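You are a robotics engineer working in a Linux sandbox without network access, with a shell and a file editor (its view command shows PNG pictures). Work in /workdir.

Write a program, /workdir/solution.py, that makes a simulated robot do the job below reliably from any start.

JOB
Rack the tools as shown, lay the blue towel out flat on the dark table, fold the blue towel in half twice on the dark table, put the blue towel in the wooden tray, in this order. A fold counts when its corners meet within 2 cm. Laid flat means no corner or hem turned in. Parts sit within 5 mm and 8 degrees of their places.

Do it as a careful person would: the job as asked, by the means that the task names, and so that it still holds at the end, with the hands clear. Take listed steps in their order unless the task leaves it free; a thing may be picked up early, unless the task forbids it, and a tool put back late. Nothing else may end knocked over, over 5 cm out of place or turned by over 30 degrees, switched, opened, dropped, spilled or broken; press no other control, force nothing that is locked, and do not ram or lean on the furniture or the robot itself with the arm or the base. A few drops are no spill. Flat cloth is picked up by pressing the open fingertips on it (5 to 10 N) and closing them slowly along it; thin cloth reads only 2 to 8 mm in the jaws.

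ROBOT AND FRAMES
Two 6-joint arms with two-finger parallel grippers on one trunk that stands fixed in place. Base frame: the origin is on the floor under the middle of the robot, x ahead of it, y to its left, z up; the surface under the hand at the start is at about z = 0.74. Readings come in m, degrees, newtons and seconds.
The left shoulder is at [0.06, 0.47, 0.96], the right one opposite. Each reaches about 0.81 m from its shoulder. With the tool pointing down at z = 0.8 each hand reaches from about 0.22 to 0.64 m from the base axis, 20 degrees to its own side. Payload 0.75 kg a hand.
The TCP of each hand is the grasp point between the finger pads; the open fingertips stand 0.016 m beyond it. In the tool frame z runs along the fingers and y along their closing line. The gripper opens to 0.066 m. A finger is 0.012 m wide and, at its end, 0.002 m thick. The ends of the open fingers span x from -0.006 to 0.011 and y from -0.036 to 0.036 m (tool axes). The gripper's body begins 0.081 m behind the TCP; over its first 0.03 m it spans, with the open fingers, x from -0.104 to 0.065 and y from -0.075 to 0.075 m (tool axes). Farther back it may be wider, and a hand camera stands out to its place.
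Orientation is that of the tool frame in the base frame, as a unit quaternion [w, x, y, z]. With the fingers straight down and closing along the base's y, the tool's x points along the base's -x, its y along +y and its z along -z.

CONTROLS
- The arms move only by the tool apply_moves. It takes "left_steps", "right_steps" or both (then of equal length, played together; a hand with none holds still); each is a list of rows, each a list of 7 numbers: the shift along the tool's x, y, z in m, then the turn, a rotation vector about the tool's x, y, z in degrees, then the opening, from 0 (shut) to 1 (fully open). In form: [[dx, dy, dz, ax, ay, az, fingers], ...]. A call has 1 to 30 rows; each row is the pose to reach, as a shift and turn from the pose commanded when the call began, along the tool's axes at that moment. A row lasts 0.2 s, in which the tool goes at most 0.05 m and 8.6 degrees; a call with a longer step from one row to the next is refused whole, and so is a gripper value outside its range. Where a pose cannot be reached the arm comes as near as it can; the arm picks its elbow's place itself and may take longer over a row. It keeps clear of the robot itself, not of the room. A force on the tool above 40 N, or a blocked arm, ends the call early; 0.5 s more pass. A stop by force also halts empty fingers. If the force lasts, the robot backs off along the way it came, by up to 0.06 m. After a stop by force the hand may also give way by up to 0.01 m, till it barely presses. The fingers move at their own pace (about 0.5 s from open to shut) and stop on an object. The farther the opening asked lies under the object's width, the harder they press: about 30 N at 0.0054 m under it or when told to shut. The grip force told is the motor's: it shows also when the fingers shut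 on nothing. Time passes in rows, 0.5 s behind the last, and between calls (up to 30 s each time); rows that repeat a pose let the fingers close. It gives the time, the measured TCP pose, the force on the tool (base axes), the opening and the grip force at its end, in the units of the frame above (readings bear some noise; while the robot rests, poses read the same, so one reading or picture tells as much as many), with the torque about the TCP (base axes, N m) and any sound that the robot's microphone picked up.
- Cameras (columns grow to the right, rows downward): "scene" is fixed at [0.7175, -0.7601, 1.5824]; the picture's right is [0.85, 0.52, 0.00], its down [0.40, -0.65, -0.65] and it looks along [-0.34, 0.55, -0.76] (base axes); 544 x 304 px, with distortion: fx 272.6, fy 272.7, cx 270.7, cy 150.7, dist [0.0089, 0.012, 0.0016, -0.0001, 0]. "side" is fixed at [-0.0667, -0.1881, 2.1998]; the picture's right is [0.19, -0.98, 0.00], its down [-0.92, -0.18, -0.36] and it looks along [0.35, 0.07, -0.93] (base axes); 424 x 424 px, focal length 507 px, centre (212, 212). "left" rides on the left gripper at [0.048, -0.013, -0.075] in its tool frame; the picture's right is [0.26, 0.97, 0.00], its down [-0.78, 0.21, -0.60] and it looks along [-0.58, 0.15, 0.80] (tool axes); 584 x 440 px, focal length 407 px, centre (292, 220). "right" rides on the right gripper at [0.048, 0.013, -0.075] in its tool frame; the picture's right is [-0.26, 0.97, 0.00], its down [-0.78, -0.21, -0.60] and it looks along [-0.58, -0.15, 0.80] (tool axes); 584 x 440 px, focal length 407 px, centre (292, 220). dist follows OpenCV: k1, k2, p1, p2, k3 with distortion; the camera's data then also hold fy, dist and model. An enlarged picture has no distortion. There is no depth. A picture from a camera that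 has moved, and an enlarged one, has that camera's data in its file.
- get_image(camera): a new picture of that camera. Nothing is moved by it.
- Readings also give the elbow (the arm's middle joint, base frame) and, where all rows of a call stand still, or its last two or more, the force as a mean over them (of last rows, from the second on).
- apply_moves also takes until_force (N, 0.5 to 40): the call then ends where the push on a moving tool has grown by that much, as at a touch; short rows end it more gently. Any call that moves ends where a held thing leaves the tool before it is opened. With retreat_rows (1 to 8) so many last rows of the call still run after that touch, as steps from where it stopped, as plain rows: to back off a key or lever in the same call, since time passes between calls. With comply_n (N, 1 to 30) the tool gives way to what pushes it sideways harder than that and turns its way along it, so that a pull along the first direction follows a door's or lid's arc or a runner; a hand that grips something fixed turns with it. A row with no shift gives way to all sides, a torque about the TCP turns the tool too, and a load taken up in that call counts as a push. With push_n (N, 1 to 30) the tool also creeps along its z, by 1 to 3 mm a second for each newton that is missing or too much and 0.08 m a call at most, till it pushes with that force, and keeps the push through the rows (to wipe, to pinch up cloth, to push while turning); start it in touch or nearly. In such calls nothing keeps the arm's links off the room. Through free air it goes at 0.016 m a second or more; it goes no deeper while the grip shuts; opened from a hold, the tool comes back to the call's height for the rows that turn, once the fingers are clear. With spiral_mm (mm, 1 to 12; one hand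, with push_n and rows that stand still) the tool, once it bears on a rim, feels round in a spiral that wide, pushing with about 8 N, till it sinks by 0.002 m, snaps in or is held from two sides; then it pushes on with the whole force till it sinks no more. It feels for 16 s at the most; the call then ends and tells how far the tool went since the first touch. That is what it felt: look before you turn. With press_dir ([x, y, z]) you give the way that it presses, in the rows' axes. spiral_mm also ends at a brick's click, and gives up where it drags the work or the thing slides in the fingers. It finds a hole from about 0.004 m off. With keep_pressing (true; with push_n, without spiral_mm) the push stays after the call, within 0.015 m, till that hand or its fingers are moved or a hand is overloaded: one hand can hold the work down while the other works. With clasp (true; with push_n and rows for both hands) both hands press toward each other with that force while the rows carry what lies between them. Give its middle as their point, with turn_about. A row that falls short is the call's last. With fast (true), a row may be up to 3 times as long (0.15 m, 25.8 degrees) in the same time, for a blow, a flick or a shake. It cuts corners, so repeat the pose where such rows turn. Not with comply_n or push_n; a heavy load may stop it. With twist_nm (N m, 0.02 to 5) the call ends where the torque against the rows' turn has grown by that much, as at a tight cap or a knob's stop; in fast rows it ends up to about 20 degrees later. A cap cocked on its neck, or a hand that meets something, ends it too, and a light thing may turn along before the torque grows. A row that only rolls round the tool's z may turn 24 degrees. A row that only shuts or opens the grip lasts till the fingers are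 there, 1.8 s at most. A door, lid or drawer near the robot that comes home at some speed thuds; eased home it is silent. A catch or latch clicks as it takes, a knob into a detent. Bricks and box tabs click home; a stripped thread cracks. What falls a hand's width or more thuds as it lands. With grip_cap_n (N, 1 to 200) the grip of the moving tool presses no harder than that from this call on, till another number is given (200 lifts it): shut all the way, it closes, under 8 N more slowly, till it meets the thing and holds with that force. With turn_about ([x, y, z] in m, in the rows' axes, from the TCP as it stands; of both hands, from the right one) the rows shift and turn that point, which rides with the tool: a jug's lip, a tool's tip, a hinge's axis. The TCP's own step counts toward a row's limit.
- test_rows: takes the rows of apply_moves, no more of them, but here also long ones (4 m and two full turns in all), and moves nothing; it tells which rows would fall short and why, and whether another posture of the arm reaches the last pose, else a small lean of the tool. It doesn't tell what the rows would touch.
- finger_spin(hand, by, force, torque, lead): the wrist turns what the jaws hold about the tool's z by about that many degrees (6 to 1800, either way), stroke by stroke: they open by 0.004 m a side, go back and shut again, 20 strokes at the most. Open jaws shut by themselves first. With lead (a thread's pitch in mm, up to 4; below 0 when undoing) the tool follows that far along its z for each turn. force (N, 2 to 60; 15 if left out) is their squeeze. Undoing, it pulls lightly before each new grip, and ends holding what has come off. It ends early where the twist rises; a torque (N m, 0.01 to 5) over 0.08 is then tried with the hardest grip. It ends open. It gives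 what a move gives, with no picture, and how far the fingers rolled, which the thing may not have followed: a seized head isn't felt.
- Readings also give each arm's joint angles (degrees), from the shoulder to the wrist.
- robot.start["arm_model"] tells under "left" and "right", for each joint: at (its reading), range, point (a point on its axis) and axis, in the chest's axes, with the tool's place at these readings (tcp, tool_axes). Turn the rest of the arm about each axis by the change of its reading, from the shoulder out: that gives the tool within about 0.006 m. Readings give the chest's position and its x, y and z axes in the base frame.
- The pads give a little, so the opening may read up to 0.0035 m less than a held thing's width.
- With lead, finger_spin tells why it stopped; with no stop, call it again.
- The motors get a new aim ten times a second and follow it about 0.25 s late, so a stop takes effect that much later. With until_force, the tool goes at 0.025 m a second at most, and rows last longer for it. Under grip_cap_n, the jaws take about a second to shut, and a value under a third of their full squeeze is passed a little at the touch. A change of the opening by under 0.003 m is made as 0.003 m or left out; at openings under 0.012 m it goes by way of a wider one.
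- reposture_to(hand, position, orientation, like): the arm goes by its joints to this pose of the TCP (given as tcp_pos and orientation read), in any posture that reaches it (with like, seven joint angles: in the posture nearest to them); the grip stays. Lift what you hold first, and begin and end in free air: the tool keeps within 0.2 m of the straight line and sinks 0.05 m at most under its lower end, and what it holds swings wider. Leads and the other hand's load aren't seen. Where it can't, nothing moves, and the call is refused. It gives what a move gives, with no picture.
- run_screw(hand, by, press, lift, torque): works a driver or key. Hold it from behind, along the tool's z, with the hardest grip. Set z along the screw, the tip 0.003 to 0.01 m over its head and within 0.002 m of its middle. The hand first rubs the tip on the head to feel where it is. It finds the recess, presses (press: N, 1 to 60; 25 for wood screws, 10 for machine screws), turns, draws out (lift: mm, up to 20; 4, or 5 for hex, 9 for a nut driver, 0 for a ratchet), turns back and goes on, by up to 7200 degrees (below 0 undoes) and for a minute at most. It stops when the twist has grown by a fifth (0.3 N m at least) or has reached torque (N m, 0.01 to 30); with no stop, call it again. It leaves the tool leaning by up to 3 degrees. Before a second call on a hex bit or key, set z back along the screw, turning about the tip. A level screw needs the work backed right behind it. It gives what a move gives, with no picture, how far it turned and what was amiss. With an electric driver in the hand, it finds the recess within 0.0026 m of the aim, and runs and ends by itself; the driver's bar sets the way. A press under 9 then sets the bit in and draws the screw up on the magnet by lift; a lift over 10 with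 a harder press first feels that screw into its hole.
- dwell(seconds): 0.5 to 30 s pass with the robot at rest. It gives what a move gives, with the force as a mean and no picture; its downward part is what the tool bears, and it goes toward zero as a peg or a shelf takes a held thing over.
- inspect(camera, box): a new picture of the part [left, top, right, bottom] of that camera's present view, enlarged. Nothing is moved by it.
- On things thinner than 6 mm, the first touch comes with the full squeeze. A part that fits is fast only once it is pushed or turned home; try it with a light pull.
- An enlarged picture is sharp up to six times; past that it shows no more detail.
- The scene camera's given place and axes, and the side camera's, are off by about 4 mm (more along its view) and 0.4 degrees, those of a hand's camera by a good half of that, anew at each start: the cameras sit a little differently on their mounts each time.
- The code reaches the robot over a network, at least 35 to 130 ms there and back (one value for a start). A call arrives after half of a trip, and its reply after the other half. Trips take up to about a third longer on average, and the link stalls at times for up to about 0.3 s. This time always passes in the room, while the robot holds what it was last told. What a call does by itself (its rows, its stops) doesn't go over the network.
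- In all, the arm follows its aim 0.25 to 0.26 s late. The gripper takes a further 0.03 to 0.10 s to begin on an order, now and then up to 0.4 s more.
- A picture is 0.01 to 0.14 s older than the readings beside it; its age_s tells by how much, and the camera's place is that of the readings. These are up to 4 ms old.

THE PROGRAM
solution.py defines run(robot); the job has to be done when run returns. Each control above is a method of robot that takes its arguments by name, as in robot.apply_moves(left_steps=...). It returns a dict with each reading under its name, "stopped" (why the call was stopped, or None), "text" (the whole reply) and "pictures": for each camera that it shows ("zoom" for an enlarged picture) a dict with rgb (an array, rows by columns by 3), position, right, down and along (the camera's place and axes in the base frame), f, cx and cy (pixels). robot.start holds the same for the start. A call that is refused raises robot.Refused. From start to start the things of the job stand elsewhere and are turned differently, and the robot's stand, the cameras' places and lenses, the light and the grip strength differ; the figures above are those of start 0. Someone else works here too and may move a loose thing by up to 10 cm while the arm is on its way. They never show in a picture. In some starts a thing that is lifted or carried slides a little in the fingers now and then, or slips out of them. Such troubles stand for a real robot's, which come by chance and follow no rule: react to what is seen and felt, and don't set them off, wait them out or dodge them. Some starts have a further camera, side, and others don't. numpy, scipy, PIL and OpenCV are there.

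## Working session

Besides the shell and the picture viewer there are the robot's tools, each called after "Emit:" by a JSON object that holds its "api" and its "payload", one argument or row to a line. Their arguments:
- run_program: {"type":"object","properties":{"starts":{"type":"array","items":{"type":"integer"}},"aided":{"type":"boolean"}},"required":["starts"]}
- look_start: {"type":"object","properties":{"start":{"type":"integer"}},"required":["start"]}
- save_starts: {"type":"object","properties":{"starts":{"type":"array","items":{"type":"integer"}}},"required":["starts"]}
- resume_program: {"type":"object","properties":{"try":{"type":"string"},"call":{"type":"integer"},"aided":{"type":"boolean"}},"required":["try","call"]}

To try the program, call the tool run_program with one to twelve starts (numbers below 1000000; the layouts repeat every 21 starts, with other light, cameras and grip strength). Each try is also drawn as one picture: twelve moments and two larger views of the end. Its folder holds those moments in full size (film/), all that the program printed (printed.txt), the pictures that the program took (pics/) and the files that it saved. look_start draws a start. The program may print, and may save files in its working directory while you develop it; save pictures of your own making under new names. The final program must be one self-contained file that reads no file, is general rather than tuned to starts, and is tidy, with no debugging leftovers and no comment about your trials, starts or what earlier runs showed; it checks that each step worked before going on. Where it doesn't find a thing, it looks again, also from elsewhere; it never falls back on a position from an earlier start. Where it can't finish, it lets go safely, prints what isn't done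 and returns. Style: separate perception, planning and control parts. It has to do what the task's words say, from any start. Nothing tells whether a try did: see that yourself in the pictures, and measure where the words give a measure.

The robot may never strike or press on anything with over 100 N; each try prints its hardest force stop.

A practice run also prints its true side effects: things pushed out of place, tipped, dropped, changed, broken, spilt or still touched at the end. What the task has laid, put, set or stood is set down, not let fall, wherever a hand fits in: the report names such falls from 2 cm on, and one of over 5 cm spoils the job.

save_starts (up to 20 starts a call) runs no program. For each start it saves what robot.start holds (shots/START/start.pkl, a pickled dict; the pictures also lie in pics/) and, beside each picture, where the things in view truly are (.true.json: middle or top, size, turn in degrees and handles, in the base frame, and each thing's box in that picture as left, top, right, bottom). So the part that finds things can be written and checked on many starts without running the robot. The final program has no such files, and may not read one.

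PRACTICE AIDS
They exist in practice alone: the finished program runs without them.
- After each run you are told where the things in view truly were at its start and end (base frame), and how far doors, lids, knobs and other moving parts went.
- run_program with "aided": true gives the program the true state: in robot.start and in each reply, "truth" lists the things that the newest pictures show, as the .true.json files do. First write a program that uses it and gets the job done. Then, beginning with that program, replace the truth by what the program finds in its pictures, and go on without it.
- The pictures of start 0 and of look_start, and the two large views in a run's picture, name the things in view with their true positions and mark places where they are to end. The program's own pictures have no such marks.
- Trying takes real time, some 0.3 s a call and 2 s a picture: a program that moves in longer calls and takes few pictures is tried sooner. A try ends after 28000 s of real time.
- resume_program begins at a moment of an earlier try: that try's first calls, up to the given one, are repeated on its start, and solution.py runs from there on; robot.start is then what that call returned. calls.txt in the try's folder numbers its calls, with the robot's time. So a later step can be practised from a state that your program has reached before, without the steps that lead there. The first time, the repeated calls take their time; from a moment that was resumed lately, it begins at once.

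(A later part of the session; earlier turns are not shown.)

```bash
cd /workdir; cat src/r_towel.py
```

```text
# ======================================================================================
# Control: the towel
# ======================================================================================

class Slip(Exception):
    """The fingers did not get the thing, or have lost it."""


class TowelWork:
    """Spreads, folds and puts away the towel."""

    def __init__(self, body, place):
        self.body, self.arms, self.planners, self.room = body, body.arms, body.planners, body.room
        self.place = place
        self.follow = {}
        self.misses = []

    def holds(self, hand):
        return self.arms[hand].grip == 0 and self.arms[hand].width > 0.001

    def park(self, *hands):
        goals = {}
        for hand in hands:
            model, place = self.body.models[hand], np.array([0.36, SIDE[hand] * 0.34, 1.06])
            goals[hand] = model.inverse(Pose(place, attitude(model.heading(place), 10.0)))
        self.body.travel({hand: goal for hand, goal in goals.items() if np.abs(goal - self.arms[hand].command).max() > 1.0})

    def view_from_above(self, hand, place, distance, avoid=()):
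        spot = at_height(place, TABLE_Z)
        goal = self.planners[hand].viewpoint(spot, distance, 10.0, avoid=avoid)
        if goal is None:
            return None
        self.body.travel({hand: goal}, hold=2, grips={hand: MAX_OPENING})
        return self.body.look(hand)

    def map_towel(self, hands=HANDS, least=2):
        """Look at the towel from above till its whole outline is seen."""
        views, target = [], self.place
        for _ in range(5):
            hand = min(hands, key=lambda h: length(target - self.body.models[h].shoulder[:2]) + 0.1 * sum(v.model.hand == h for v in views))
            if OTHER[hand] in hands and length(self.arms[OTHER[hand]].pose.p[:2] - target) < 0.25:
                self.park(OTHER[hand])
            view = self.view_from_above(hand, target, 0.40, [v.pose.p for v in views])
            if view is None:
                break
            views.append(view)
            towel = TowelMap(views)
            if not towel.found:
                continue
            self.place, unseen = towel.centre, towel.unseen_rim()
            if len(unseen) < 10 and len(views) >= least:
                break
            target = towel.centre if len(unseen) < 10 else (towel.centre + unseen[np.argmax(length(unseen - towel.centre))]) / 2
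        towel = TowelMap(views)
        note('MAP area %.3f misfit %.4f' % (towel.area / TOWEL_LONG / TOWEL_SHORT, towel.misfit(towel.rectangle().size)), towel.rectangle().size, [round(c.flaw, 1) for c in towel.corners()], corners(self.body.robot))  #DEV
        return towel

    def work_fingers(self, hands, openings, force, **how):
        """Take the pressing fingers through these openings; each hand goes along as its pinch was planned."""
        first = self.arms[next(iter(hands))].grip
        t = (openings - first) / (openings[-1] - first + 1e-9)
        quiver = np.outer(np.arange(len(t)) % 2, np.eye(6)[5]) * 0.6
        rows = {}
        for hand in hands:
            arm = self.arms[hand]
            shift = self.follow[hand] * (arm.grip - openings[-1]) / PINCH_OPENING * unit(arm.aim.R[:2, 1])
            rows[hand] = resampled(arm.model.straight(arm.command, Pose(arm.aim.p + at_height(shift, 0.0), arm.aim.R)), t)
            rows[hand] += quiver * (self.follow[hand] == 0)
        self.body.play(rows, dict.fromkeys(hands, openings), **self.body.pushing(hands, force), **how)

    def close_on_cloth(self, targets, force):
        """From just above the targets: press the open fingertips on the cloth and close them slowly along it."""
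        for height in (0.01, -0.001):
            self.body.settle({hand: raised(t, height) for hand, t in targets.items()}, grips=dict.fromkeys(targets, PINCH_OPENING))
        self.body.press(targets, force, 4)
        for hand in targets: show(self.body, hand, 'pressed %s' % (self.arms[hand].pose.p - targets[hand].p))  #DEV
        self.work_fingers(targets, np.append(np.linspace(PINCH_OPENING, 0.0, 8)[1:], [0.0] * 3), force, grip_cap_n=CLOTH_SQUEEZE)
        note('pinched', *['%s %.1f/%.0f' % (h, self.arms[h].width * 1e3, self.arms[h].squeeze) for h in targets])  #DEV

    def pinch(self, pinches, thickness=0.001):
        """Pinch the cloth as planned; a hand that gets too little of it tries again, with more weight on one finger."""
        targets = {hand: self.body.models[hand].forward(pinch.posture) for hand, pinch in pinches.items()}
        self.follow.update({hand: pinch.follow @ unit(targets[hand].R[:2, 1]) for hand, pinch in pinches.items()})
        above = {hand: self.body.models[hand].inverse(raised(t, 0.06)) for hand, t in targets.items()}
        self.body.travel(above, hold=1, grips=dict.fromkeys(pinches, PINCH_OPENING), gap=0.02)
        for hand in pinches: self.body.look(hand)  #DEV
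        self.body.settle({hand: raised(t, 0.028) for hand, t in targets.items()})
        for force, lean in ((8.0, 0.0), (10.0, 2.0), (10.0, -2.0)):
            self.close_on_cloth({hand: Pose(t.p, t.R @ turn(0, lean)) for hand, t in targets.items()}, force)
            targets = {hand: t for hand, t in targets.items() if self.arms[hand].width <= thickness}
            if not targets:
                return
            self.open_on_cloth(targets)
            self.body.lift(targets, 0.04)
        self.misses += [t.p[:2] for t in targets.values()]
        raise Slip

    def pinch_at(self, places, thickness=0.001, **how):
        """Pinch with each hand at its (place, inward way)."""
        found = {hand: plan_pinch(self.planners[hand], *place, other=None if self.holds(OTHER[hand]) else False, **how)
                 for hand, place in places.items()}
        if None in found.values():
            note('no pinch plan')  #DEV
            raise Slip
        self.pinch({hand: plan[1] for hand, plan in found.items()}, thickness)

    def pinch_corners(self, corners, **how):
        self.pinch_at({hand: (c.place + GRIP_DEPTH * c.inward, c.inward) for hand, c in corners.items()}, **how)

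    def lower(self, hands, height, shift=np.zeros(2), floor=CLOTH_Z):
        """Bring the fingertips down to this height over the floor."""
        self.body.settle({hand: tool_at(at_height(self.arms[hand].fingertip[:2] + shift, floor + height), self.arms[hand].pose.R) for hand in hands})

    def open_on_cloth(self, hands):
        """Opened while they press, the fingers pull their pleat smooth again."""
        self.work_fingers(hands, np.append(np.linspace(0.012, PINCH_OPENING, 5), PINCH_OPENING), 5.0, grip_cap_n=NO_CAP)

    def let_go(self, hands, smooth=True, floor=CLOTH_Z):
        """Open the fingers and draw them up."""
        if smooth:
            self.lower(hands, -0.001, floor=floor)
            self.body.press(hands, 5.0, 3)
            self.open_on_cloth(hands)
        else:
            self.body.set_grips(dict.fromkeys(hands, 0.025), grip_cap_n=NO_CAP)
        self.body.lift(hands, 0.09)

    def yaws(self, turned=0.0):
        return {hand: yaw_of(arm.aim.R) + turned for hand, arm in self.arms.items()}

    def carry(self, middle, z, apart, yaws, speed=0.15, hold=0, upright=False):
        """Bring the hands either side of the middle, so far apart from right to left; their distance changes evenly."""
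        goals = {hand: plan_hold(self.planners[hand], at_height(middle + SIDE[hand] * apart / 2, z), yaw, 10.0, upright) for hand, yaw in yaws.items()}
        paths = {hand: self.body.models[hand].glide(self.arms[hand].command, goal) for hand, goal in goals.items()}
        if len(goals) == 2:
            t = np.linspace(0.0, 1.0, PATH_POINTS)[:, None]
            tools = {hand: self.body.models[hand].forward(paths[hand]) for hand in HANDS}
            left, right = (tools[hand].p + tools[hand].R @ FINGERTIP for hand in HANDS)
            span = unit(left - right) * ((1 - t) * length(left[0] - right[0]) + t * length(apart))
            paths = {hand: self.body.models[hand].glide(paths[hand][0], goals[hand], (left + right + SIDE[hand] * span) / 2 - tools[hand].R @ FINGERTIP)
                     for hand in HANDS}
        self.body.follow(paths, speed, hold)
        if not all(self.holds(hand) for hand in goals):
            note('LOST')  #DEV
            raise Slip

    def lay(self, yaws, end, way, drop, apart=np.zeros(2), run_in=0.06, floor=CLOTH_Z, wipe=False):
        """Let the cloth hang by its drop, then draw it down along the way so that the hands stop about the end."""
        hands = sorted(yaws)
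        tips = np.array([self.arms[hand].fingertip[:2] for hand in hands])
        start = end - (drop + run_in) * way
        stations = [(start, drop + 0.06, apart), (start + 0.2 * run_in * way, drop + 0.005, apart), (end - drop * way, drop - 0.02, apart)]
        if wipe:
            start, abreast = end - way * (end[0] - BEFORE_TABLE) / way[0], np.array([0.0, length(apart)])
            height = min(drop - 0.05, length(end - start) - 0.11)
            stations = [(start, drop + 0.08, abreast), (start, height, abreast), (end - (height + 0.025) * way, height, apart)]
        span = unit(tips[0] - tips[-1]) * min(length(tips[0] - tips[-1]), length(apart))
        for height, speed in ((0.05, 0.1), (drop + 0.09, 0.18)):
            self.carry(tips.mean(0), floor + height, span, {hand: self.yaws()[hand] for hand in hands}, speed)
        for n, (middle, height, span) in enumerate(stations):
            self.carry(middle, floor + height, span, yaws, 0.12 if n else 0.15, hold=0 if n else 3)
            if n == 0: note('hung', corners(self.body.robot) if self.body.look('scene') else 0)  #DEV
        self.carry(end - 0.02 * way, floor + 0.025, apart, yaws, 0.10, upright=True)
        self.lower(hands, 0.007, 0.02 * way, floor)
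        note('laid', corners(self.body.robot) if self.body.look('scene') else 0, [(self.arms[h].fingertip[:2] * 1e3).round() for h in hands])  #DEV

    def set_down(self, centre):
        """Put on the table whatever the hands still hold, and open them."""
        idle = [hand for hand in HANDS if not self.holds(hand)]
        for hand in idle:
            if self.arms[hand].grip == 0 or self.arms[hand].fingertip[2] < TABLE_Z + 0.03:
                self.let_go([hand], smooth=False)
        for hand in HANDS:
            arm = self.arms[hand]
            if self.holds(hand) and arm.fingertip[2] > TABLE_Z + 0.08:
                self.park(*idle)
                with suppress(Slip):
                    for z in (max(arm.fingertip[2], TABLE_Z + 0.40), TABLE_Z + 0.04):
                        self.carry(centre + [0.03, 0.05 * SIDE[hand]], z, np.zeros(2), {hand: self.yaws()[hand]})
            if arm.grip == 0:
                self.let_go([hand], smooth=False)

    def pick_heap(self, towel):
        """Pinch an outer tip of the heap with the right hand."""
        rim = towel.outline[::6]
        share, inward, _ = towel.around(rim)
        places = rim + 0.05 * inward
        cost = 12.0 * share + sum(2.0 * (length(places - miss) < 0.04) for miss in self.misses)
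        found = plan_pinch(self.planners["right"], places, inward, cost, other=False)
        if found is None:
            raise Trouble("the towel is out of reach")
        self.park("left")
        self.pinch({"right": found[1]})

    def hang_and_draw(self, tip, way):
        """Let the towel hang from the right hand, then draw it over the table's edge so that its lowest tip trails."""
        arm, none = self.arms["right"], np.zeros(2)
        shoulder, here = arm.model.shoulder[:2], arm.fingertip[:2]
        entry = tip - way * (tip[0] - BEFORE_TABLE) / way[0]
        self.carry(shoulder + unit(here - shoulder) * min(length(here - shoulder), 0.58), 1.20, none, {"right": self.yaws()["right"]}, 0.2)
        for place, z in ((entry, 1.19), (entry, 1.04), (tip + 0.06 * way, 1.04), (tip + 0.38 * way, 0.775)):
            self.carry(place, z, none, {"right": bearing(way) + 90.0 * np.sign(self.follow["right"])}, 0.18)
        self.lower(["right"], 0.006, 0.015 * way)

    def trailing_corner(self, target, way):
        """The far end of the towel that the right hand has drawn out, as the left hand's camera shows it."""
        views = []
        for _ in range(3):
            views.append(self.view_from_above("left", target, 0.30, [v.pose.p for v in views]))
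            if views[-1] is None:
                break
            towel = TowelMap(views)
            if not towel.found:
                target = target + 0.08 * way
                continue
            target = towel.outline[np.argmax(length(towel.outline - self.arms["right"].fingertip[:2]))]
            tip = towel.tip_near(target, 0.02)
            if tip is not None:
                return towel.corner(tip)
        raise Slip

    def hold_two_points(self, towel):
        """Draw the towel out by tip after tip till a true corner trails, and take that with the left hand as well."""
        tip, way = plan_lane(self.planners, self.room)
        self.pick_heap(towel)
        for worst in (2.8, 3.5, np.inf):
            self.hang_and_draw(tip, way)
            corner = self.trailing_corner(tip + 0.03 * way, way)
            reach = length(corner.place - self.arms["right"].fingertip[:2])
            note('tip', corner, reach, corners(self.body.robot))  #DEV
            if reach > 0.29 and corner.flaw < worst:
                self.pinch_corners({"left": corner}, later_turn=wrap(-90.0 - bearing(corner.inward)))
                return corner
            self.let_go(["right"], smooth=False)
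            self.park("left")
            self.pinch_corners({"right": corner})
        raise Slip

    def wing_corner(self, expected):
        """The true corner near this place whose long edge runs to the left hand."""
        views, held = [], self.arms["left"].fingertip[:2]
        for _ in range(2):
            views.append(self.view_from_above("right", expected, 0.30, [v.pose.p for v in views]))
            towel = views[-1] and TowelMap(views)
            if not (towel and towel.found):
                break
            note('wing', towel.corners(), expected, corners(self.body.robot))  #DEV
            for corner in sorted(towel.corners(), key=lambda c: c.flaw):
                if corner.flaw < 1.6 and length(corner.place - held) > 0.26 and corner.long_edge @ unit(held - corner.place) > 0.85:
                    return corner
        raise Slip

    def open_out(self, towel, centre, way):
        """Lay the towel doubled between two far points, take both ends of a long edge and lay it again from those."""
        corner = self.hold_two_points(towel)
        sideways = across(way)
        handed = np.sign(across(corner.inward) @ corner.long_edge)
        trailing = handed * way  # the wing with the long edge falls on this side, on top of the other
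        line = (self.arms["right"].fingertip - self.arms["left"].fingertip)[:2]
        slant = np.clip(handed * wrap(bearing(corner.long_edge) - bearing(line)), 10.0, 45.0)
        edge_yaw = self.yaws()["left"] + wrap(bearing(-sideways) - bearing(corner.long_edge))
        yaws = {"left": edge_yaw + handed * slant, "right": bearing(sideways) - 90.0 * np.sign(self.follow["right"])}
        span = min(length(line) + 0.012, TOWEL_DIAGONAL - 2 * GRIP_DEPTH)
        self.lay(yaws, centre - 0.10 * trailing, -trailing, 0.21, span * sideways, wipe=handed < 0)
        self.let_go(["right"], smooth=False)
        wing = self.wing_corner(self.arms["left"].fingertip[:2] + 0.32 * direction(bearing(-sideways) + handed * slant))
        turned = wrap(bearing(sideways) - bearing(wing.long_edge))
        self.pinch_corners({"right": wing}, later_turn=turned)
        self.lay_flat({"left": edge_yaw, "right": self.yaws(turned)["right"]}, centre, trailing, TOWEL_LONG)

    def lay_flat(self, yaws, centre, way, hem):
        """Lay the towel down from the two hands that hold this length of a long edge."""
        drop = np.hypot(TOWEL_SHORT - GRIP_INSET, TOWEL_LONG - hem)
        apart = (hem - 2 * GRIP_INSET) * across(way) * np.sign(way[0])
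        self.lay(yaws, centre + (drop - TOWEL_SHORT / 2) * way, way, drop, apart, wipe=way[0] > 0)
        self.let_go(HANDS)

    def lay_again(self, towel, centre, way):
        """Take the best open stretch of a long edge by its ends, and lay the towel down from it with the same face up.

        Returns False if there is no such stretch within reach.
        """
        hems = [hem for hem in towel.hems() if hem.length > 0.25]
        note('hems', [(h.length, [(e.place, e.flaw) for e in h.ends]) for h in hems])  #DEV
        for hem in sorted(hems, key=lambda h: 0.02 * sum(end.flaw for end in h.ends) - min(h.length, TOWEL_LONG)):
            ends = dict(zip(HANDS, sorted(hem.ends, key=lambda end: -end.place @ across(way))))
            turns = {hand: wrap(bearing(-SIDE[hand] * across(way)) - bearing(end.long_edge)) for hand, end in ends.items()}
            found = {hand: plan_pinch(self.planners[hand], end.place + GRIP_DEPTH * end.inward, end.inward, later_turn=turns[hand], other=False)
                     for hand, end in ends.items()}
            if None in found.values() or self.planners["left"].gap_to_other(found["left"][1].posture, found["right"][1].posture) < 0.025:
                continue
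            self.pinch({hand: plan[1] for hand, plan in found.items()})
            forward = np.sign(across(ends["left"].long_edge) @ -ends["left"].inward)
            self.lay_flat({hand: self.yaws(turns[hand])[hand] for hand in HANDS}, centre, forward * way, min(hem.length, TOWEL_LONG))
            return True
        return False

    def spread(self, centre, way):
        """Work the towel till it lies flat, and return its map."""
        relaid_at = 0.0
        for _ in range(12):
            towel = self.map_towel()
            if towel.is_flat():
                return towel
            share = towel.area / (TOWEL_LONG * TOWEL_SHORT)
            hopeful = share > 0.9 or share > max(0.55, relaid_at + 0.03)
            with suppress(Slip):
                relaid_at = share
                if not (hopeful and self.lay_again(towel, centre, way)):
                    relaid_at = 0.0
                    self.open_out(towel, centre, way)
            self.set_down(centre)
            self.place = centre
        raise Trouble("the towel does not come to lie flat")

    def fold_lengthwise(self, towel, centre, way):
        """Lift the flat towel along its middle line and lay the two halves on each other."""
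        box = towel.rectangle()
        along = box.axes[0] * np.sign(box.axes[0] @ across(way))
        ends = {hand: towel.middle_line(box.centre + SIDE[hand] * (box.size[0] / 2 - 0.025) * along, across(along)) for hand in HANDS}
        self.pinch_at({hand: (end, across(along)) for hand, end in ends.items()}, slack=0.0, centred=True)
        yaws = self.yaws(wrap(bearing(across(way)) - bearing(along)))
        self.lay(yaws, centre + 0.02 * way, way, (TOWEL_SHORT - PINCH_OPENING) / 2, length(ends["left"] - ends["right"]) * across(way), 0.04)
        self.let_go(HANDS, smooth=False)

    def fold_crosswise(self, towel):
        """Lift the strip by its middle and lay the two halves on each other, the fold to the right."""
        box = towel.rectangle()
        way = -box.axes[0] * np.sign(box.axes[0][1])
        hand = "left" if box.centre[1] > 0.03 else "right"
        self.park(OTHER[hand])
        self.pinch_at({hand: (towel.middle_line(box.centre, way), way)}, 0.003, slack=0.0, centred=True)
        self.lay({hand: self.yaws()[hand]}, box.centre + 0.08 * way, way, (TOWEL_LONG - PINCH_OPENING) / 2, run_in=0.04)
        self.let_go([hand], smooth=False)

    def into_tray(self, towel, tray):
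        """Take the folded towel by its last fold and lay it in the tray."""
        box = towel.rectangle()
        outward = -box.axes[0] * np.sign(box.axes[0][1])
        way = -tray.axes[0] * np.sign(tray.axes[0][1])
        self.park("left")
        self.pinch_at({"right": (box.centre + (box.size[0] / 2 - 0.045) * outward, -outward)}, 0.003, slack=5.0)
        drop = TOWEL_LONG / 2 - 0.045
        yaws = {"right": self.yaws(wrap(bearing(way) - bearing(outward)))["right"]}
        self.lay(yaws, tray.centre + (drop - TOWEL_LONG / 4) * way, way, drop, run_in=0.02, floor=TABLE_Z + 0.010)
        self.let_go(["right"], floor=TABLE_Z + 0.010)
```

```bash
cd /workdir; cat src/e_towel_sight.py src/g_planning.py
```

```text
# ======================================================================================
# Perception: the towel
# ======================================================================================

TOWEL_LONG, TOWEL_SHORT = 0.365, 0.265
TOWEL_DIAGONAL = float(np.hypot(TOWEL_LONG, TOWEL_SHORT))
CLOTH_Z = TABLE_Z + 0.002


def disc(radius):
    return cv2.getStructuringElement(cv2.MORPH_ELLIPSE, (2 * int(round(radius)) + 1,) * 2)


def largest_part(mask):
    labels, count = ndimage.label(mask)
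    return labels == 1 + np.argmax(np.bincount(labels.ravel())[1:]) if count else mask > 0


def warmth(view):
    """Logarithm of red over blue at each pixel."""
    rgb = cv2.GaussianBlur(view.rgb.astype(np.float32), (0, 0), 0.6) + 8.0
    return np.log(rgb[..., 0] / rgb[..., 2])


def blue_part(view):
    rgb = cv2.GaussianBlur(view.rgb.astype(np.float32), (0, 0), 1.0)
    blue = (warmth(view) < -0.1) & (rgb[..., 2] > rgb[..., 1]) & (rgb[..., 2] > 35)
    return cv2.morphologyEx(blue.astype(np.uint8), cv2.MORPH_OPEN, disc(1))


def cloth_part(view, distance):
    """Pixels of the towel where it lies about so far off against the table, and how white each pixel is (0 to 1)."""
    per_metre = view.K[0, 0] / distance
    blue, warm = blue_part(view), warmth(view)
    body = cv2.morphologyEx(blue, cv2.MORPH_CLOSE, disc(0.008 * per_metre))
    near = cv2.dilate(body, disc(0.010 * per_metre))
    stripes = (cv2.erode(body - blue, disc(1)) & view.clear) > 0
    ground = ((cv2.dilate(near, disc(0.015 * per_metre)) - near) & view.clear) > 0
    if stripes.sum() < 20 or ground.sum() < 20:
        return body, np.zeros_like(warm)
    white = np.median(warm[stripes])
    pale = warm < (white + np.median(warm[ground])) / 2
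    darkest = cv2.erode(cv2.GaussianBlur(warm, (0, 0), 1.0), disc(0.009 * per_metre))
    return (cv2.morphologyEx(body | (near & pale), cv2.MORPH_OPEN, disc(1)),
            np.clip((warm - darkest) / np.maximum(white - darkest, 0.08), 0.0, 1.0))


Tip = namedtuple("Tip", "place inward angle")
Corner = namedtuple("Corner", "place inward long_edge flaw")
Hem = namedtuple("Hem", "ends length")
Rectangle = namedtuple("Rectangle", "centre axes size")


class TowelMap:
    """The towel's outline on the table, from one or more views."""

    def __init__(self, views, z=CLOTH_Z, chart=Chart((0.20, -0.90), (1.0, 0.55), 0.0015)):
        self.views, self.chart = views, chart
        votes, weights = np.zeros((2,) + chart.shape, np.float32)
        self.whiteness, best = np.zeros((2,) + chart.shape, np.float32)
        places = chart.places()
        for view in views:
            height = view.pose.p[2] - z
            weight = view.coverage(chart, z, 0.5) * (height ** 2 / (height ** 2 + length(places - view.pose.p[:2]) ** 2)) ** 4
            cloth, whiteness = cloth_part(view, 1.15 * height)
            votes += weight * view.flatten(cloth * 255, chart, z) / 255.0
            self.whiteness[weight > best] = view.flatten(whiteness, chart, z)[weight > best]
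            best = np.maximum(best, weight)
            weights += weight
        self.seen = weights > 0
        self.mask = ndimage.binary_fill_holes(largest_part(votes > 0.55 * weights))
        self.area = self.mask.sum() * chart.step ** 2
        self.found = self.area > 0.001
        if self.found:
            contour = max(cv2.findContours(self.mask.astype(np.uint8), cv2.RETR_EXTERNAL, cv2.CHAIN_APPROX_NONE)[0], key=len)
            self.outline = chart.place(contour[:, 0, ::-1])
            self.centre = places[self.mask].mean(0)

    def unseen_rim(self):
        """Places next to the outline that no view shows."""
        rim = cv2.dilate(self.mask.astype(np.uint8), disc(5)) > 0
        return self.chart.place(np.argwhere(rim & ~self.seen))

    def around(self, places, radius=0.03):
        """Within the radius of each place: the share of cloth, the way toward it and the share that is seen."""
        offsets = (np.argwhere(disc(8)) - 8) * radius / 8
        spots = np.asarray(places)[..., None, :] + offsets
        cloth = self.chart.sample(self.mask, spots)
        return cloth.mean(-1), unit(cloth @ offsets), self.chart.sample(self.seen, spots).mean(-1)

    def tips(self):
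        """The pointed places of the outline that are in full view, sharpest first."""
        share, inward, seen = self.around(self.outline)
        share = ndimage.gaussian_filter1d(share, 1.5, mode="wrap")
        peaks = (share == ndimage.minimum_filter1d(share, int(0.04 / self.chart.step), mode="wrap")) & (share < 0.42) & (seen > 0.8)
        return sorted((Tip(self.outline[i], inward[i], 360.0 * share[i]) for i in np.flatnonzero(peaks)), key=lambda c: c.angle)

    def tip_near(self, place, reach):
        return min((c for c in self.tips() if length(c.place - place) < reach), key=lambda c: length(c.place - place), default=None)

    def stripes_near(self, place):
        """The direction of the stripes on the cloth round this place."""
        chart = Chart.around(place, 0.045, 0.001)
        inside = cv2.erode((self.chart.sample(self.mask, chart.places()) > 0.9).astype(np.uint8), disc(3))
        total = 0j
        for view in self.views:
            shade = cv2.GaussianBlur(view.flatten(warmth(view), chart, CLOTH_Z), (0, 0), 1.0)
            slope = np.gradient(shade, axis=0) + 1j * np.gradient(shade, axis=1)
            total += (slope ** 2)[(inside & cv2.erode(view.coverage(chart).astype(np.uint8), disc(3))) > 0].sum()
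        return across(direction(np.degrees(np.angle(total)) / 2))

    def corner(self, tip):
        """The tip as a corner of the towel. Its flaw is under 1 if it looks like a true one that lies flat."""
        first = np.argmin(length(self.outline - tip.place))
        middles, edges, crooked = [], [], []
        for step in (1, -1):
            run = self.outline[(first + step * np.arange(45)) % len(self.outline)]
            run = run[np.abs(length(run - tip.place) - 0.029) < 0.021]
            if len(run) < 5:
                return Corner(tip.place, tip.inward, across(tip.inward), np.inf)
            middles.append(run.mean(0))
            edge = np.linalg.svd(run - middles[-1])[2][0]
            edges.append(edge * np.sign(edge @ (middles[-1] - tip.place)))
            crooked.append(np.std(run @ across(edge)))
        normals = across(np.array(edges))
        meeting = np.linalg.lstsq(normals, (normals * middles).sum(1), rcond=None)[0]
        stripes = self.stripes_near(tip.place + 0.035 * tip.inward)
        skew = np.abs(normals @ stripes)
        flaws = (abs(edges[0] @ edges[1]) / 0.3, skew.min() / 0.25, length(meeting - tip.place) / 0.008, max(crooked) / 0.0018)
        return Corner(meeting if flaws[2] < 1 else tip.place, unit(edges[0] + edges[1]), edges[np.argmin(skew)], max(flaws))

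    def corners(self):
        return [self.corner(tip) for tip in self.tips()]

    def hems(self):
        """The stretches of the outline where a long edge lies open: a stripe runs along it at a set depth."""
        rim = ndimage.gaussian_filter1d(self.outline, 2.0, axis=0, mode="wrap")
        along = unit(np.roll(rim, -5, 0) - np.roll(rim, 5, 0))
        inward = across(along) * np.sign(self.chart.sample(self.mask, rim + 0.006 * across(along)).mean() - 0.5)
        depths = np.arange(0.001, 0.028, 0.001)
        white = self.chart.sample(self.whiteness, rim[:, None] + depths[:, None] * inward[:, None]) > 0.5
        deepest = (white * depths).max(1)
        corners = [c for c in self.corners() if c.flaw < 1.3]
        hems = [Hem([a, b], length(a.place - b.place)) for a, b in combinations(corners, 2)
                if abs(length(a.place - b.place) - TOWEL_LONG) < 0.03
                and min(a.long_edge @ unit(b.place - a.place), b.long_edge @ unit(a.place - b.place)) > 0.9
                and across(a.long_edge) @ a.inward * (across(b.long_edge) @ b.inward) < 0]
        for low, high in ((0.0015, 0.008), (0.0095, 0.018)):
            good = ndimage.median_filter((deepest > low) & (deepest < high), 25, mode="wrap")
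            order = np.roll(np.arange(len(rim)), -np.argmin(good))
            for (part,) in ndimage.find_objects(ndimage.label(good[order])[0]):
                run = order[part]
                if len(run) < 60:
                    continue
                ends = []
                for piece in (run[:24], run[:-25:-1]):
                    edge = unit(rim[piece[-1]] - rim[piece[6]])
                    rough = Corner(rim[piece[0]], unit(edge + unit(inward[piece[6:]].mean(0))), edge, 2.0)
                    ends.append(next((c for c in corners if length(c.place - rough.place) < 0.035 and c.long_edge @ edge > 0.9), rough))
                line = np.concatenate([[ends[0].place], rim[run[20:-20:10]], [ends[1].place]])
                hems.append(Hem(ends, length(np.diff(line, axis=0)).sum()))
        return hems

    def gaps(self, places):
        """How far these places are from the outline."""
        return length(np.asarray(places)[..., None, :] - self.outline).min(-1)

    def misfit(self, size):
        """How far the outline is from being a rectangle of this size, the longer side first."""
        box = self.rectangle()
        t = np.linspace(-0.5, 0.5, 21)
        rim = np.concatenate([np.stack(pair, -1) for end in (-0.5, 0.5) for pair in ((t, 0 * t + end), (0 * t + end, t))])
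        return max(np.abs(box.size - size).max(), self.gaps(box.centre + (rim * box.size) @ box.axes).max())

    def is_flat(self):
        """Whether the whole towel shows, with four square corners and edges of their full lengths."""
        corners = [c.place for c in self.corners() if c.flaw < 1.0]
        if len(corners) != 4 or self.area < 0.96 * TOWEL_LONG * TOWEL_SHORT:
            return False
        apart = np.sort([length(a - b) for a, b in combinations(corners, 2)])
        return np.abs(apart - np.repeat([TOWEL_SHORT, TOWEL_LONG, TOWEL_DIAGONAL], 2)).max() < 0.02

    def middle_line(self, place, way):
        """The middle of the cloth on the line through this place."""
        steps = np.arange(-0.25, 0.25, 0.001)
        line = place + steps[:, None] * way
        cloth = self.chart.sample(self.mask, line[:, None] + np.linspace(-0.015, 0.015, 7)[:, None] * across(way)).mean(1)
        return cloth @ line / cloth.sum()

    def rectangle(self):
        """The smallest rectangle round the outline; its first axis is the longer one."""
        centre, size, angle = cv2.minAreaRect(self.outline.astype(np.float32))
        if size[0] < size[1]:
            size, angle = size[::-1], angle + 90.0
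        return Rectangle(np.array(centre), turn(2, angle)[:2, :2].T, np.array(size))


# ======================================================================================
# Planning: free space, postures and routes
# ======================================================================================

class Solid:
    """An upright block with rounded edges; with no half sizes it is a cylinder."""

    def __init__(self, centre, top, half=(0.0, 0.0), yaw=0.0, radius=0.0):
        self.centre, self.top, self.half = np.array(centre[:2], float), top, np.array(half)
        self.axes, self.radius = turn(2, yaw)[:2, :2], radius

    def ground_distance(self, points):
        beyond = np.abs((points[..., :2] - self.centre) @ self.axes) - self.half
        return length(np.maximum(beyond, 0.0)) + np.minimum(beyond.max(-1), 0.0) - self.radius

    def distance(self, points):
        aside, above = self.ground_distance(points), points[..., 2] - self.top
        return np.hypot(np.maximum(aside, 0.0), np.maximum(above, 0.0)) + np.minimum(np.maximum(aside, above), 0.0)


class Room:
    """The things that the arms have to keep clear of, by name."""

    def __init__(self):
        self.solids = {"base plate": [Solid((0.0, 0.0), 0.835, (0.185, 0.61))]}
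        self.wall_y = 0.65

    def distance(self, points, ignore=()):
        nearest = self.wall_y - points[..., 1]
        for name, solids in self.solids.items():
            for solid in solids if name not in ignore else ():
                nearest = np.minimum(nearest, solid.distance(points))
        return nearest

    def free_ground(self, places, ignore=()):
        """How far places on the table are from any thing and from the table's front edge."""
        return np.minimum(self.distance(at_height(places, TABLE_Z), ignore), places[..., 0] - TABLE_FRONT)


class Planner:
    """Chooses postures and routes for one arm. Postures are true joint angles, paths are arrays of them."""

    FINGERS = 2 * len(FINGER_BALLS)

    def __init__(self, arm, other_arm, room):
        self.arm, self.model, self.other_arm, self.room = arm, arm.model, other_arm, room
        self.load = np.zeros((0, 4))

    def clearance(self, q, opening=None, ignore=(), touch_table=False, other=None):
        """The least gap between the arm, with its load, and anything else.

        The other arm counts at its present posture, at the one given, or with other=False not at all.
        """
        centres, radii = self.model.balls(q, self.arm.grip if opening is None else opening)
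        above_table = centres[..., 2] - radii - TABLE_Z
        gaps = np.minimum(self.room.distance(centres, ignore) - radii, 1.0)
        first = self.FINGERS if touch_table else 0
        gaps = np.minimum(gaps.min(-1), above_table[..., first:].min(-1))
        if len(self.load):
            tool = self.model.forward(q)
            load = tool.p[..., None, :] + self.load[:, :3] @ np.swapaxes(tool.R, -1, -2)
            gaps = np.minimum(gaps, (self.room.distance(load, ignore) - self.load[:, 3]).min(-1))
        if other is not False:
            gaps = np.minimum(gaps, self.gap_to_other(q, self.other_arm.joints if other is None else other))
        return gaps

    def gap_to_other(self, q, other):
        centres, radii = self.model.balls(q, self.arm.grip)
        theirs, their_radii = self.other_arm.model.balls(other, self.other_arm.grip)
        apart = length(centres[..., ::2, None, :] - theirs[..., None, ::2, :]) - radii[::2, None] - their_radii[::2]
        return apart.min((-1, -2)) - 0.02

    def usable(self, poses):
        """Postures for the poses, and their ease; a nearly straight wrist counts as uneasy."""
        q = self.model.inverse(poses)
        return q, np.minimum(self.model.ease(q), np.abs(q[..., 4]) - 10.0)

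    def choose(self, poses, cost, gap=0.03, **how):
        """Index and posture of the cheapest pose that the arm reaches with room to spare; None if there is none."""
        q, ease = self.usable(poses)
        cost = cost + 0.1 * np.maximum(12.0 - ease, 0.0)
        order = np.array([i for i in np.argsort(cost) if ease[i] > 0], int)
        for part in np.array_split(order, len(order) // 60 + 1):
            free = part[self.clearance(q[part], **how) >= gap]
            if len(free):
                return free[0], q[free[0]]
        return None

    def is_smooth(self, path):
        ease = self.model.ease(path)
        return ease.min() > min(ease[0], 0.0) - 3.0 and np.abs(np.diff(path, axis=0)).max() < 20.0

    def route(self, goal, gap=0.03, **how):
        """A path to the goal posture: straight if that is free, else over the things or round by the shoulder."""
        start = self.arm.command
        a, b = self.model.forward(start).p, self.model.forward(goal).p
        t = np.linspace(0.0, 1.0, 2 * PATH_POINTS)
        ends = np.minimum(self.clearance(np.array([start, goal]), **how), gap) - 0.004
        best = None
        for height, inward in ((0.0, 0.0), (0.95, 0.0), (1.02, 0.0), (1.10, 0.0), (1.02, 0.1), (1.10, 0.15), (1.2, 0.1)):
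            up_a, up_b = (at_height(p, max(p[2], height)) for p in (a, b))
            middle = (up_a + up_b) / 2
            corners = np.array([a, up_a, middle + inward * at_height(unit((self.model.shoulder - middle)[:2]), 0.0), up_b, b])
            along = np.append(0.0, np.cumsum(length(np.diff(corners, axis=0)) + 1e-5))
            points = np.stack([np.interp(t * along[-1], along, c) for c in corners.T], -1)
            turning = np.clip((t * along[-1] - 0.6 * along[1]) / (0.4 * along[3] + 0.6 * (along[4] - along[1])), 0.0, 1.0)
            path = self.model.glide(start, goal, points, turning)
            if not self.is_smooth(path):
                path = np.linspace(start, goal, len(t))
            needed = np.minimum(gap - 0.004, np.minimum(ends[0] + 0.25 * length(points - a), ends[1] + 0.25 * length(points - b)))
            spare = (self.clearance(path, **how) - needed).min()
            if spare >= 0:
                return path
            if best is None or spare > best[0]:
                best = spare, path
        if best is None or best[0] < -0.6 * gap:
            raise Trouble("the %s arm finds no free way" % self.arm.hand)
        return best[1]

    def viewpoint(self, target, distance, pitch=15.0, yaw=None, avoid=()):
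        """A posture that shows the target about so; sights near those to avoid cost more. None if out of reach."""
        heading = self.model.heading(target)
        yaws, pitches, distances = options(heading + np.arange(-120, 121, 15), np.arange(-5, 61, 5), np.array([0.85, 1.0, 1.2]) * distance)
        poses = self.model.looking_at(target, yaws, pitches, distances)
        cost = np.abs(pitches - pitch) / 12 + np.abs(distances / distance - 1.0) * 3 + np.abs(wrap(yaws - (heading if yaw is None else yaw))) / 90
        sights = unit(poses.p + poses.R @ self.model.mount.p - target)
        for place in avoid:
            cost += 6.0 * np.maximum(1.0 - length(sights - unit(place - target)) / 0.45, 0.0)
        found = self.choose(poses, cost, gap=0.04, opening=MAX_OPENING)
        return None if found is None else found[1]
```

```bash
cd /workdir; cat exp/dev.py exp/dev2.py exp/dev3.py exp/cl6.py; cat tools/build.sh tools/o.sh tools/sh.py tools/top.py tools/fin.py tools/lib.py; cat exp/p1.py
```

```text
import pickle, time, os, sys, traceback
np.set_printoptions(precision=4,suppress=True,linewidth=200)
class Spy:
    def __init__(s,robot):
        s.r=robot;s.start=robot.start;s.Refused=robot.Refused;s.truth={};s.body=None
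        if robot.start.get('t',1)>0:
            z=pickle.load(open('/workdir/cal/start%s.pkl'%hashlib_key(robot),'rb')) if os.path.exists('/workdir/cal/start%s.pkl'%hashlib_key(robot)) else pickle.load(open('/workdir/shots/%s/start.pkl'%hashlib_key(robot),'rb'))
            s.start={**z,**robot.start,'pictures':z['pictures'],'arm_model':z['arm_model']}
        elif int(hashlib_key(robot))>39: pickle.dump(dict(robot.start),open('/workdir/cal/start%s.pkl'%hashlib_key(robot),'wb'))
        s.f=open('log.stream','wb');s.n=0;s.t=robot.start.get('t',0);s.rec('start',{},s.start,0)
    def rec(s,name,k,r,w):
        d=dict(r);d['pictures']={c:{a:(cv2.imencode('.png',v)[1] if a=='rgb' else v) for a,v in p.items()} for c,p in r.get('pictures',{}).items()};d['wall']=w
        if s.body: d['errors']={h:m.errors.copy() for h,m in s.body.models.items()}
        for t in r.get('truth') or []: s.truth[t['name']+('T' if 'top' in t else '')]=t
        s.t=r.get('t',s.t)
        pickle.dump((name,k,d),s.f);s.f.flush()
    def __getattr__(s,name):
        def f(**k):
            if s.t>globals().get('TMAX',1e9): raise SystemExit('time cap')
            t=time.time();r=getattr(s.r,name)(**k);s.n+=1;s.rec(name,k,r,time.time()-t)
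            ex={a:b for a,b in r.items() if not a.startswith(('left_','right_','chest','truth','text','pictures','taken','stops so','stopped in')) and 'joints allow' not in a and a!='t' and b}
            if ex: note('   !',ex)
            return r
        return f
_F=None;SPY=None
def note(*a):
    global _F
    if _F is None: _F=open('o.txt','w')
    print(f'[{SPY.n} {SPY.t:.0f}s]' if SPY else '',*a,file=_F,flush=True)
def show(b,h,tag=''):
    a=b.arms[h];note(tag,h,'pos',(a.pose.p*1e3).round(1),'lag',((a.pose.p-a.aim.p)*1e3).round(1),'F',a.force.round(1),'w',a.width,b.reply[h+'_finger_force'])
def run(robot):
    global SPY
    SPY=Spy(robot);t=time.time();c=time.process_time()
    try: main(SPY)
    except SystemExit as e: note(e)
    except BaseException: note(traceback.format_exc());print(traceback.format_exc()[-200:])
    print('wall %.0f cpu %.0f'%(time.time()-t,time.process_time()-c))
def boot(robot):
    b=Body(robot);robot.body=b;cv2.setNumThreads(1)
    f='/workdir/cal/%s.pkl'%hashlib_key(robot)
    if robot.start['t']>0:
        for h,e in pickle.load(open(f,'rb')).items(): b.models[h].errors=e
        for h in HANDS:
            b.arms[h].command_known=False
            if b.arms[h].width<.015: b.arms[h].grip=0
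        return b,None
    if os.path.exists(f) and not globals().get('SURVEY_ALWAYS'):
        for h,e in pickle.load(open(f,'rb')).items(): b.models[h].errors=e
        return b,None
    views,m=survey(b);note('matches',m,*[b.models[h].errors.round(3) for h in HANDS])
    pickle.dump({h:b.models[h].errors for h in HANDS},open(f,'wb'))
    return b,views
def hashlib_key(robot): return os.path.basename(os.getcwd()).split('start')[1].split('_')[0]
def true_room(b,robot):
    import sys;sys.path.insert(0,'/workdir/tools');from lay import things
    T=things(int(hashlib_key(robot))%21);T.update(things(int(hashlib_key(robot))%21+21) if int(hashlib_key(robot))%21<19 else {})
    for n,t in T.items():
        if 'size' in t and 'centre' in t:
            s=t['size'];b.room.solids[n]=[Solid(t['centre'],t['foot_top_z'][1],(0,0),0,s[0]/2) if s[0]==s[1] else Solid(t['centre'],t['foot_top_z'][1],(s[0]/2,s[1]/2),t['yaw'])]
    return T
def corners(robot): return ' '.join(str(c) for c in (np.array(robot.truth['blue towel']['own_corners'])*1000).round().astype(int))+' open %s'%robot.truth['blue towel']['lies_open'] if 'blue towel' in robot.truth else ''
def tc(robot,k=None):
    c=np.array(robot.truth['blue towel']['own_corners']);return c if k is None else c[k]
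def snap(b,h,tag=''):
    b.look(h);note(tag,'w %.4f'%b.arms[h].width,'F',b.arms[h].force.round(0),'tip',(b.arms[h].fingertip*1e3).round(0),corners(b.robot))
def ramp(b,grips,step=.005,hold=0):
    n=max(int(np.ceil(max(abs(b.arms[h].grip-g) for h,g in grips.items())/step)),1)
    qv=np.outer(np.arange(n+hold)%2,np.eye(6)[5])*0.8
    b.play({h:b.arms[h].command+qv for h in grips},{h:np.append(np.linspace(b.arms[h].grip,g,n+1)[1:],[g]*hold) for h,g in grips.items()})
def down(b,h,place,closing,opening,depth=-.005,slack=10):
    f=plan_pinch(b.planners[h],place,direction(closing),slack=slack,centred=True,other=False);t=b.models[h].forward(f[1].posture)
    b.travel({h:b.models[h].inverse(raised(t,.06))},hold=1,grips={h:opening},gap=.015)
    for z in (.025,.008,depth): b.settle({h:raised(t,z)})
    return t
def move(b,h,d,speed=.06,**k):
    a=b.arms[h].aim;b.shift({h:Pose(a.p+np.array(d),a.R)},speed,1,**k)
def variant():
    import fcntl
    with open('/workdir/exp/counter','r+') as f:
        fcntl.flock(f,fcntl.LOCK_EX);n=int(f.read() or 0);f.seek(0);f.write(str(n+1));f.truncate()
    note('variant',n);print('variant',n);return n
TMAX=330
def main(robot):
    b,_=boot(robot);T=true_room(b,robot);W=TowelWork(b,np.array(T['blue towel']['centre'][:2]))
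    centre,way=plan_spot(b.planners,b.room)
    if robot.start['t']>0: W.place=centre;m=W.map_towel()
    else: m=W.spread(centre,way)
    globals()["TMAX"]=robot.t+150
    W.fold_lengthwise(m,centre,way);m=W.map_towel()
    W.fold_crosswise(m);m=W.map_towel()
    t=T['wooden tray'];W.into_tray(m,Rectangle(np.array(t['centre'][:2]),turn(2,t['yaw'])[:2,:2].T,0));W.place=np.array(t['centre'][:2]);W.map_towel()
#!/bin/bash
cd /workdir; (echo 'import os;os.environ["OMP_NUM_THREADS"]=os.environ["OPENBLAS_NUM_THREADS"]="1"'; cat src/*.py exp/dev.py exp/dev2.py exp/dev3.py "$@") > solution.py; python3 -m py_compile solution.py
python3 tools/lint.py solution.py; echo -n 0 > exp/counter
#!/bin/bash
for r in "$@"; do echo "== $r"; grep -v -E "pressed|matches|^  File|^    |hung${X:+|$X}" /workdir/runs/$r/o.txt | sed -E 's/array\(//g; s/np.float[0-9]+//g; s/ +/ /g; s/([0-9]\.[0-9]{3})[0-9]+/\1/g; s/ pos \[[^]]*\] lag \[[^]]*\]//; s/(place|inward|long_edge|flaw)=//g; s/Corner//g; s/\[ /[/g; s/[(),]//g; s/0\.([0-9])/.\1/g; s/ 74[012]\]/]/g; s/^\[([0-9]+) [0-9]+s\] pinched/~/; s/right/R/g; s/left/L/g' | cut -c1-${W:-170} | awk '/^~/{printf "%s ",$0;next}{print}'; done
import sys
from lib import *
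# usage: sh.py cols scale run:calls,... ...
cols=int(sys.argv[1]);sc=float(sys.argv[2]);ims=[];lab=[]
for a in sys.argv[3:]:
    run,calls=a.split(':');L,M,V=allviews(run,('left','right','scene','side'));S=[]
    for c in calls.split(','):
        if '-' in c: a,b=c.split('-');S+=range(int(a),int(b or 9999)+1)
        else: S.append(int(c))
    for c in S:
        if c not in V: continue
        v=V[c];im=v.rgb.copy();t=tr(v,'blue towel');hand=v.cam in HANDS
        im=up(im) if hand else im[:,:,::-1].copy()
        if t and not os.environ.get('NOT'):
            for k,p in enumerate(t['own_corners']):
                q,d=v.project(np.array(p))
                if d<=0.01: continue
                q=np.array(v.size)-1-q if hand else q;q=tuple(int(x) for x in q);cv2.circle(im,q,4,(0,0,255),1);cv2.putText(im,str(k),(q[0]+5,q[1]),0,.5,(0,0,255),1)
        ims.append(im);lab.append(f"{run.split('start')[1]}:{c} {v.cam}")
mont(ims,'/workdir/view/a.png',cols,sc,lab)
import sys
from lib import *
# top.py cols step radius run:calls
cols=int(sys.argv[1]);step=float(sys.argv[2]);rad=float(sys.argv[3]);ims=[];lab=[]
for a in sys.argv[4:]:
    run,calls=a.split(':');L,M,V=allviews(run)
    for g in calls.split(','):
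        if '-' in g: a,b=g.split('-');vs=[V[c] for c in range(int(a),int(b or 9999)+1) if c in V]
        else: vs=[V[int(c)] for c in g.split('+')]
        t=[tr(v,'blue towel') for v in vs if tr(v,'blue towel')];t=t[-1] if t else None
        ch=Chart.around(t['centre'] if t else TowelMap(vs).centre,rad,step);P=ch.places();best=np.zeros(ch.shape);im=np.zeros(ch.shape+(3,),np.uint8)
        for k,v in enumerate(vs):
            w=v.coverage(ch,.742,.4)*(1-.1*k);m=w>best;im[m]=v.flatten(v.rgb,ch,.742)[m];best=np.maximum(best,w)
        im=up(im)
        for k,p in enumerate(t['own_corners'] if t else []):
            q=tuple(int(x) for x in (np.array(ch.shape)-1-ch.cell(np.array(p)))[::-1]);cv2.circle(im,q,3,(0,0,255),1);cv2.putText(im,f'{k}:{(p[2]-.74)*1e3:.0f}',(q[0]+5,q[1]),0,.4,(0,0,255),1)
        ims.append(im);lab.append(f"{run.split('start')[1]}:{g}")
mont(ims,'/workdir/view/a.png',cols,1,lab)
import sys
from lib import *
# crops round the fingertips: fin.py cols scale run[:calls] ...
cols=int(sys.argv[1]);sc=float(sys.argv[2]);ims=[];lab=[]
for a in sys.argv[3:]:
    run,_,calls=a.partition(':');L,M,V=allviews(run);S=[]
    for c in (calls or '0-').split(','):
        if '-' in c: a,b=c.split('-');S+=range(int(a),int(b or 9999)+1)
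        else: S.append(int(c))
    for c in S:
        if c not in V: continue
        v=V[c];im=v.rgb[:,:,::-1].copy();t=tr(v,'blue towel')
        for k,p in enumerate(t['own_corners'] if t else []):
            q,d=v.project(np.array(p))
            if d>0.01: cv2.circle(im,tuple(int(x) for x in q),4,(0,0,255),1)
        q,_=v.project(v.tool.p+v.tool.R@FINGERTIP);ang=15 if v.cam=='left' else -15
        A=cv2.getRotationMatrix2D(tuple(q),180-ang,1.);W,H=400,300;A[:,2]+=np.array([W/2,H*.55])-q
        ims.append(cv2.warpAffine(im,A,(W,H)));lab.append(f"{c} {v.cam[0]}")
mont(ims,'/workdir/view/a.png',cols,sc,lab)
import sys,glob,os
os.environ.setdefault('OMP_NUM_THREADS','1');os.environ.setdefault('OPENBLAS_NUM_THREADS','1')
sys.path.insert(0,'/workdir/tools')
from dl import *
for f in sorted(glob.glob('/workdir/src/*.py')): exec(compile(open(f).read(),f,'exec'))
def start_of(L):
    s=dict(L[0][2]);s['pictures']={c:{**p,'rgb':cv2.imdecode(p['rgb'],1)} for c,p in s['pictures'].items()};return s
def models_of(L):
    s=start_of(L);return {h:ArmModel(h,s) for h in HANDS}
def mkview(v,models):
    h=v['cam'];V=View(v,models.get(h),v['read'][h+'_gripper_width'] if h in HANDS else 0);V.call=v['call'];V.cam=h;V.truth=v.get('truth');V.read=v['read'];return V

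def allviews(run,cams=HANDS):
    L,V=load(run);M=models_of(L)
    e=[r['errors'] for _,_,r in L if 'errors' in r]
    if e:
        for h in HANDS: M[h].errors=e[-1][h]
    elif os.path.exists(f'/workdir/runs/{run}/cal.pkl'):
        for h,x in pickle.load(open(f'/workdir/runs/{run}/cal.pkl','rb')).items(): M[h].errors=x
    return L,M,{v['call']:mkview(v,M) for v in V if v['cam'] in cams and v['call']>0 and not v['zoom']}
def tr(v,name):
    for t in v.truth or []:
        if t['name']==name and 'top' not in t: return t
def up(im): return np.ascontiguousarray(im[::-1,::-1,::-1] if im.ndim==3 else im[::-1,::-1])
TMAX=290
def main(robot):
    b,_=boot(robot);T=true_room(b,robot);W=TowelWork(b,np.array(T['blue towel']['centre'][:2]));v=variant()
    centre,way=plan_spot(b.planners,b.room)
    class Got(Exception): pass
    wc=W.wing_corner
    def wing(e): raise Got(wc(e))
    W.wing_corner=wing
    try: W.open_out(W.map_towel(),centre,way)
    except Got as g: c=g.args[0]
    k=np.argmin(length(tc(robot)[:,:2]-c.place));h='right';a=b.arms[h]
    V=[dict(fol=1),dict(),dict(n=14),dict(F=12.),dict(lean=2.),dict(op=.056),dict(cap=7),dict(fol=-1),dict(F=5.)]
    for i in range(99):
        j=(v+i*2)%len(V);o=V[j];op=o.get('op',.04);F=o.get('F',8.)
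        tip=tc(robot,k)[:2];place=tip+(.018+op/2)*c.inward
        f=plan_pinch(b.planners[h],place,c.inward,centred=True,slack=10.);t=b.models[h].forward(f[1].posture)
        s=np.sign(t.R[:2,1]@c.inward);t=Pose(t.p,t.R@turn(0,-s*o.get('lean',0)))
        b.travel({h:b.models[h].inverse(raised(t,.035))},hold=1,grips={h:op},gap=.01)
        for z in (.01,-.001): b.settle({h:raised(t,z)})
        b.press([h],F,4);l0=s*np.degrees(np.arcsin(a.pose.R[2,1]))
        W.follow[h]=s*o.get('fol',0)*.02
        if 'cap' in o:
            W.work_fingers([h],np.zeros(3),F,grip_cap_n=7);W.work_fingers([h],np.zeros(2)+1e-9,F,grip_cap_n=15) if 0 else b.set_grips({h:0.},grip_cap_n=15)
        else: W.work_fingers([h],np.append(np.linspace(op,0,o.get('n',7)+1)[1:],[0.]*3),F,grip_cap_n=15)
        r='%.1f/%.0f'%(a.width*1e3,a.squeeze)
        if a.squeeze<8: b.set_grips({h:0.},grip_cap_n=12);r+=' %.1f/%.0f'%(a.width*1e3,a.squeeze)
        b.look(h)
        note('T',j,r,'lean %.1f %.1f'%(l0,s*np.degrees(np.arcsin(a.pose.R[2,1]))),'z %.0f'%(tc(robot,k)[2]*1e3))
        W.follow[h]=0;W.open_on_cloth([h]);b.lift([h],.045);b.look(h)
```

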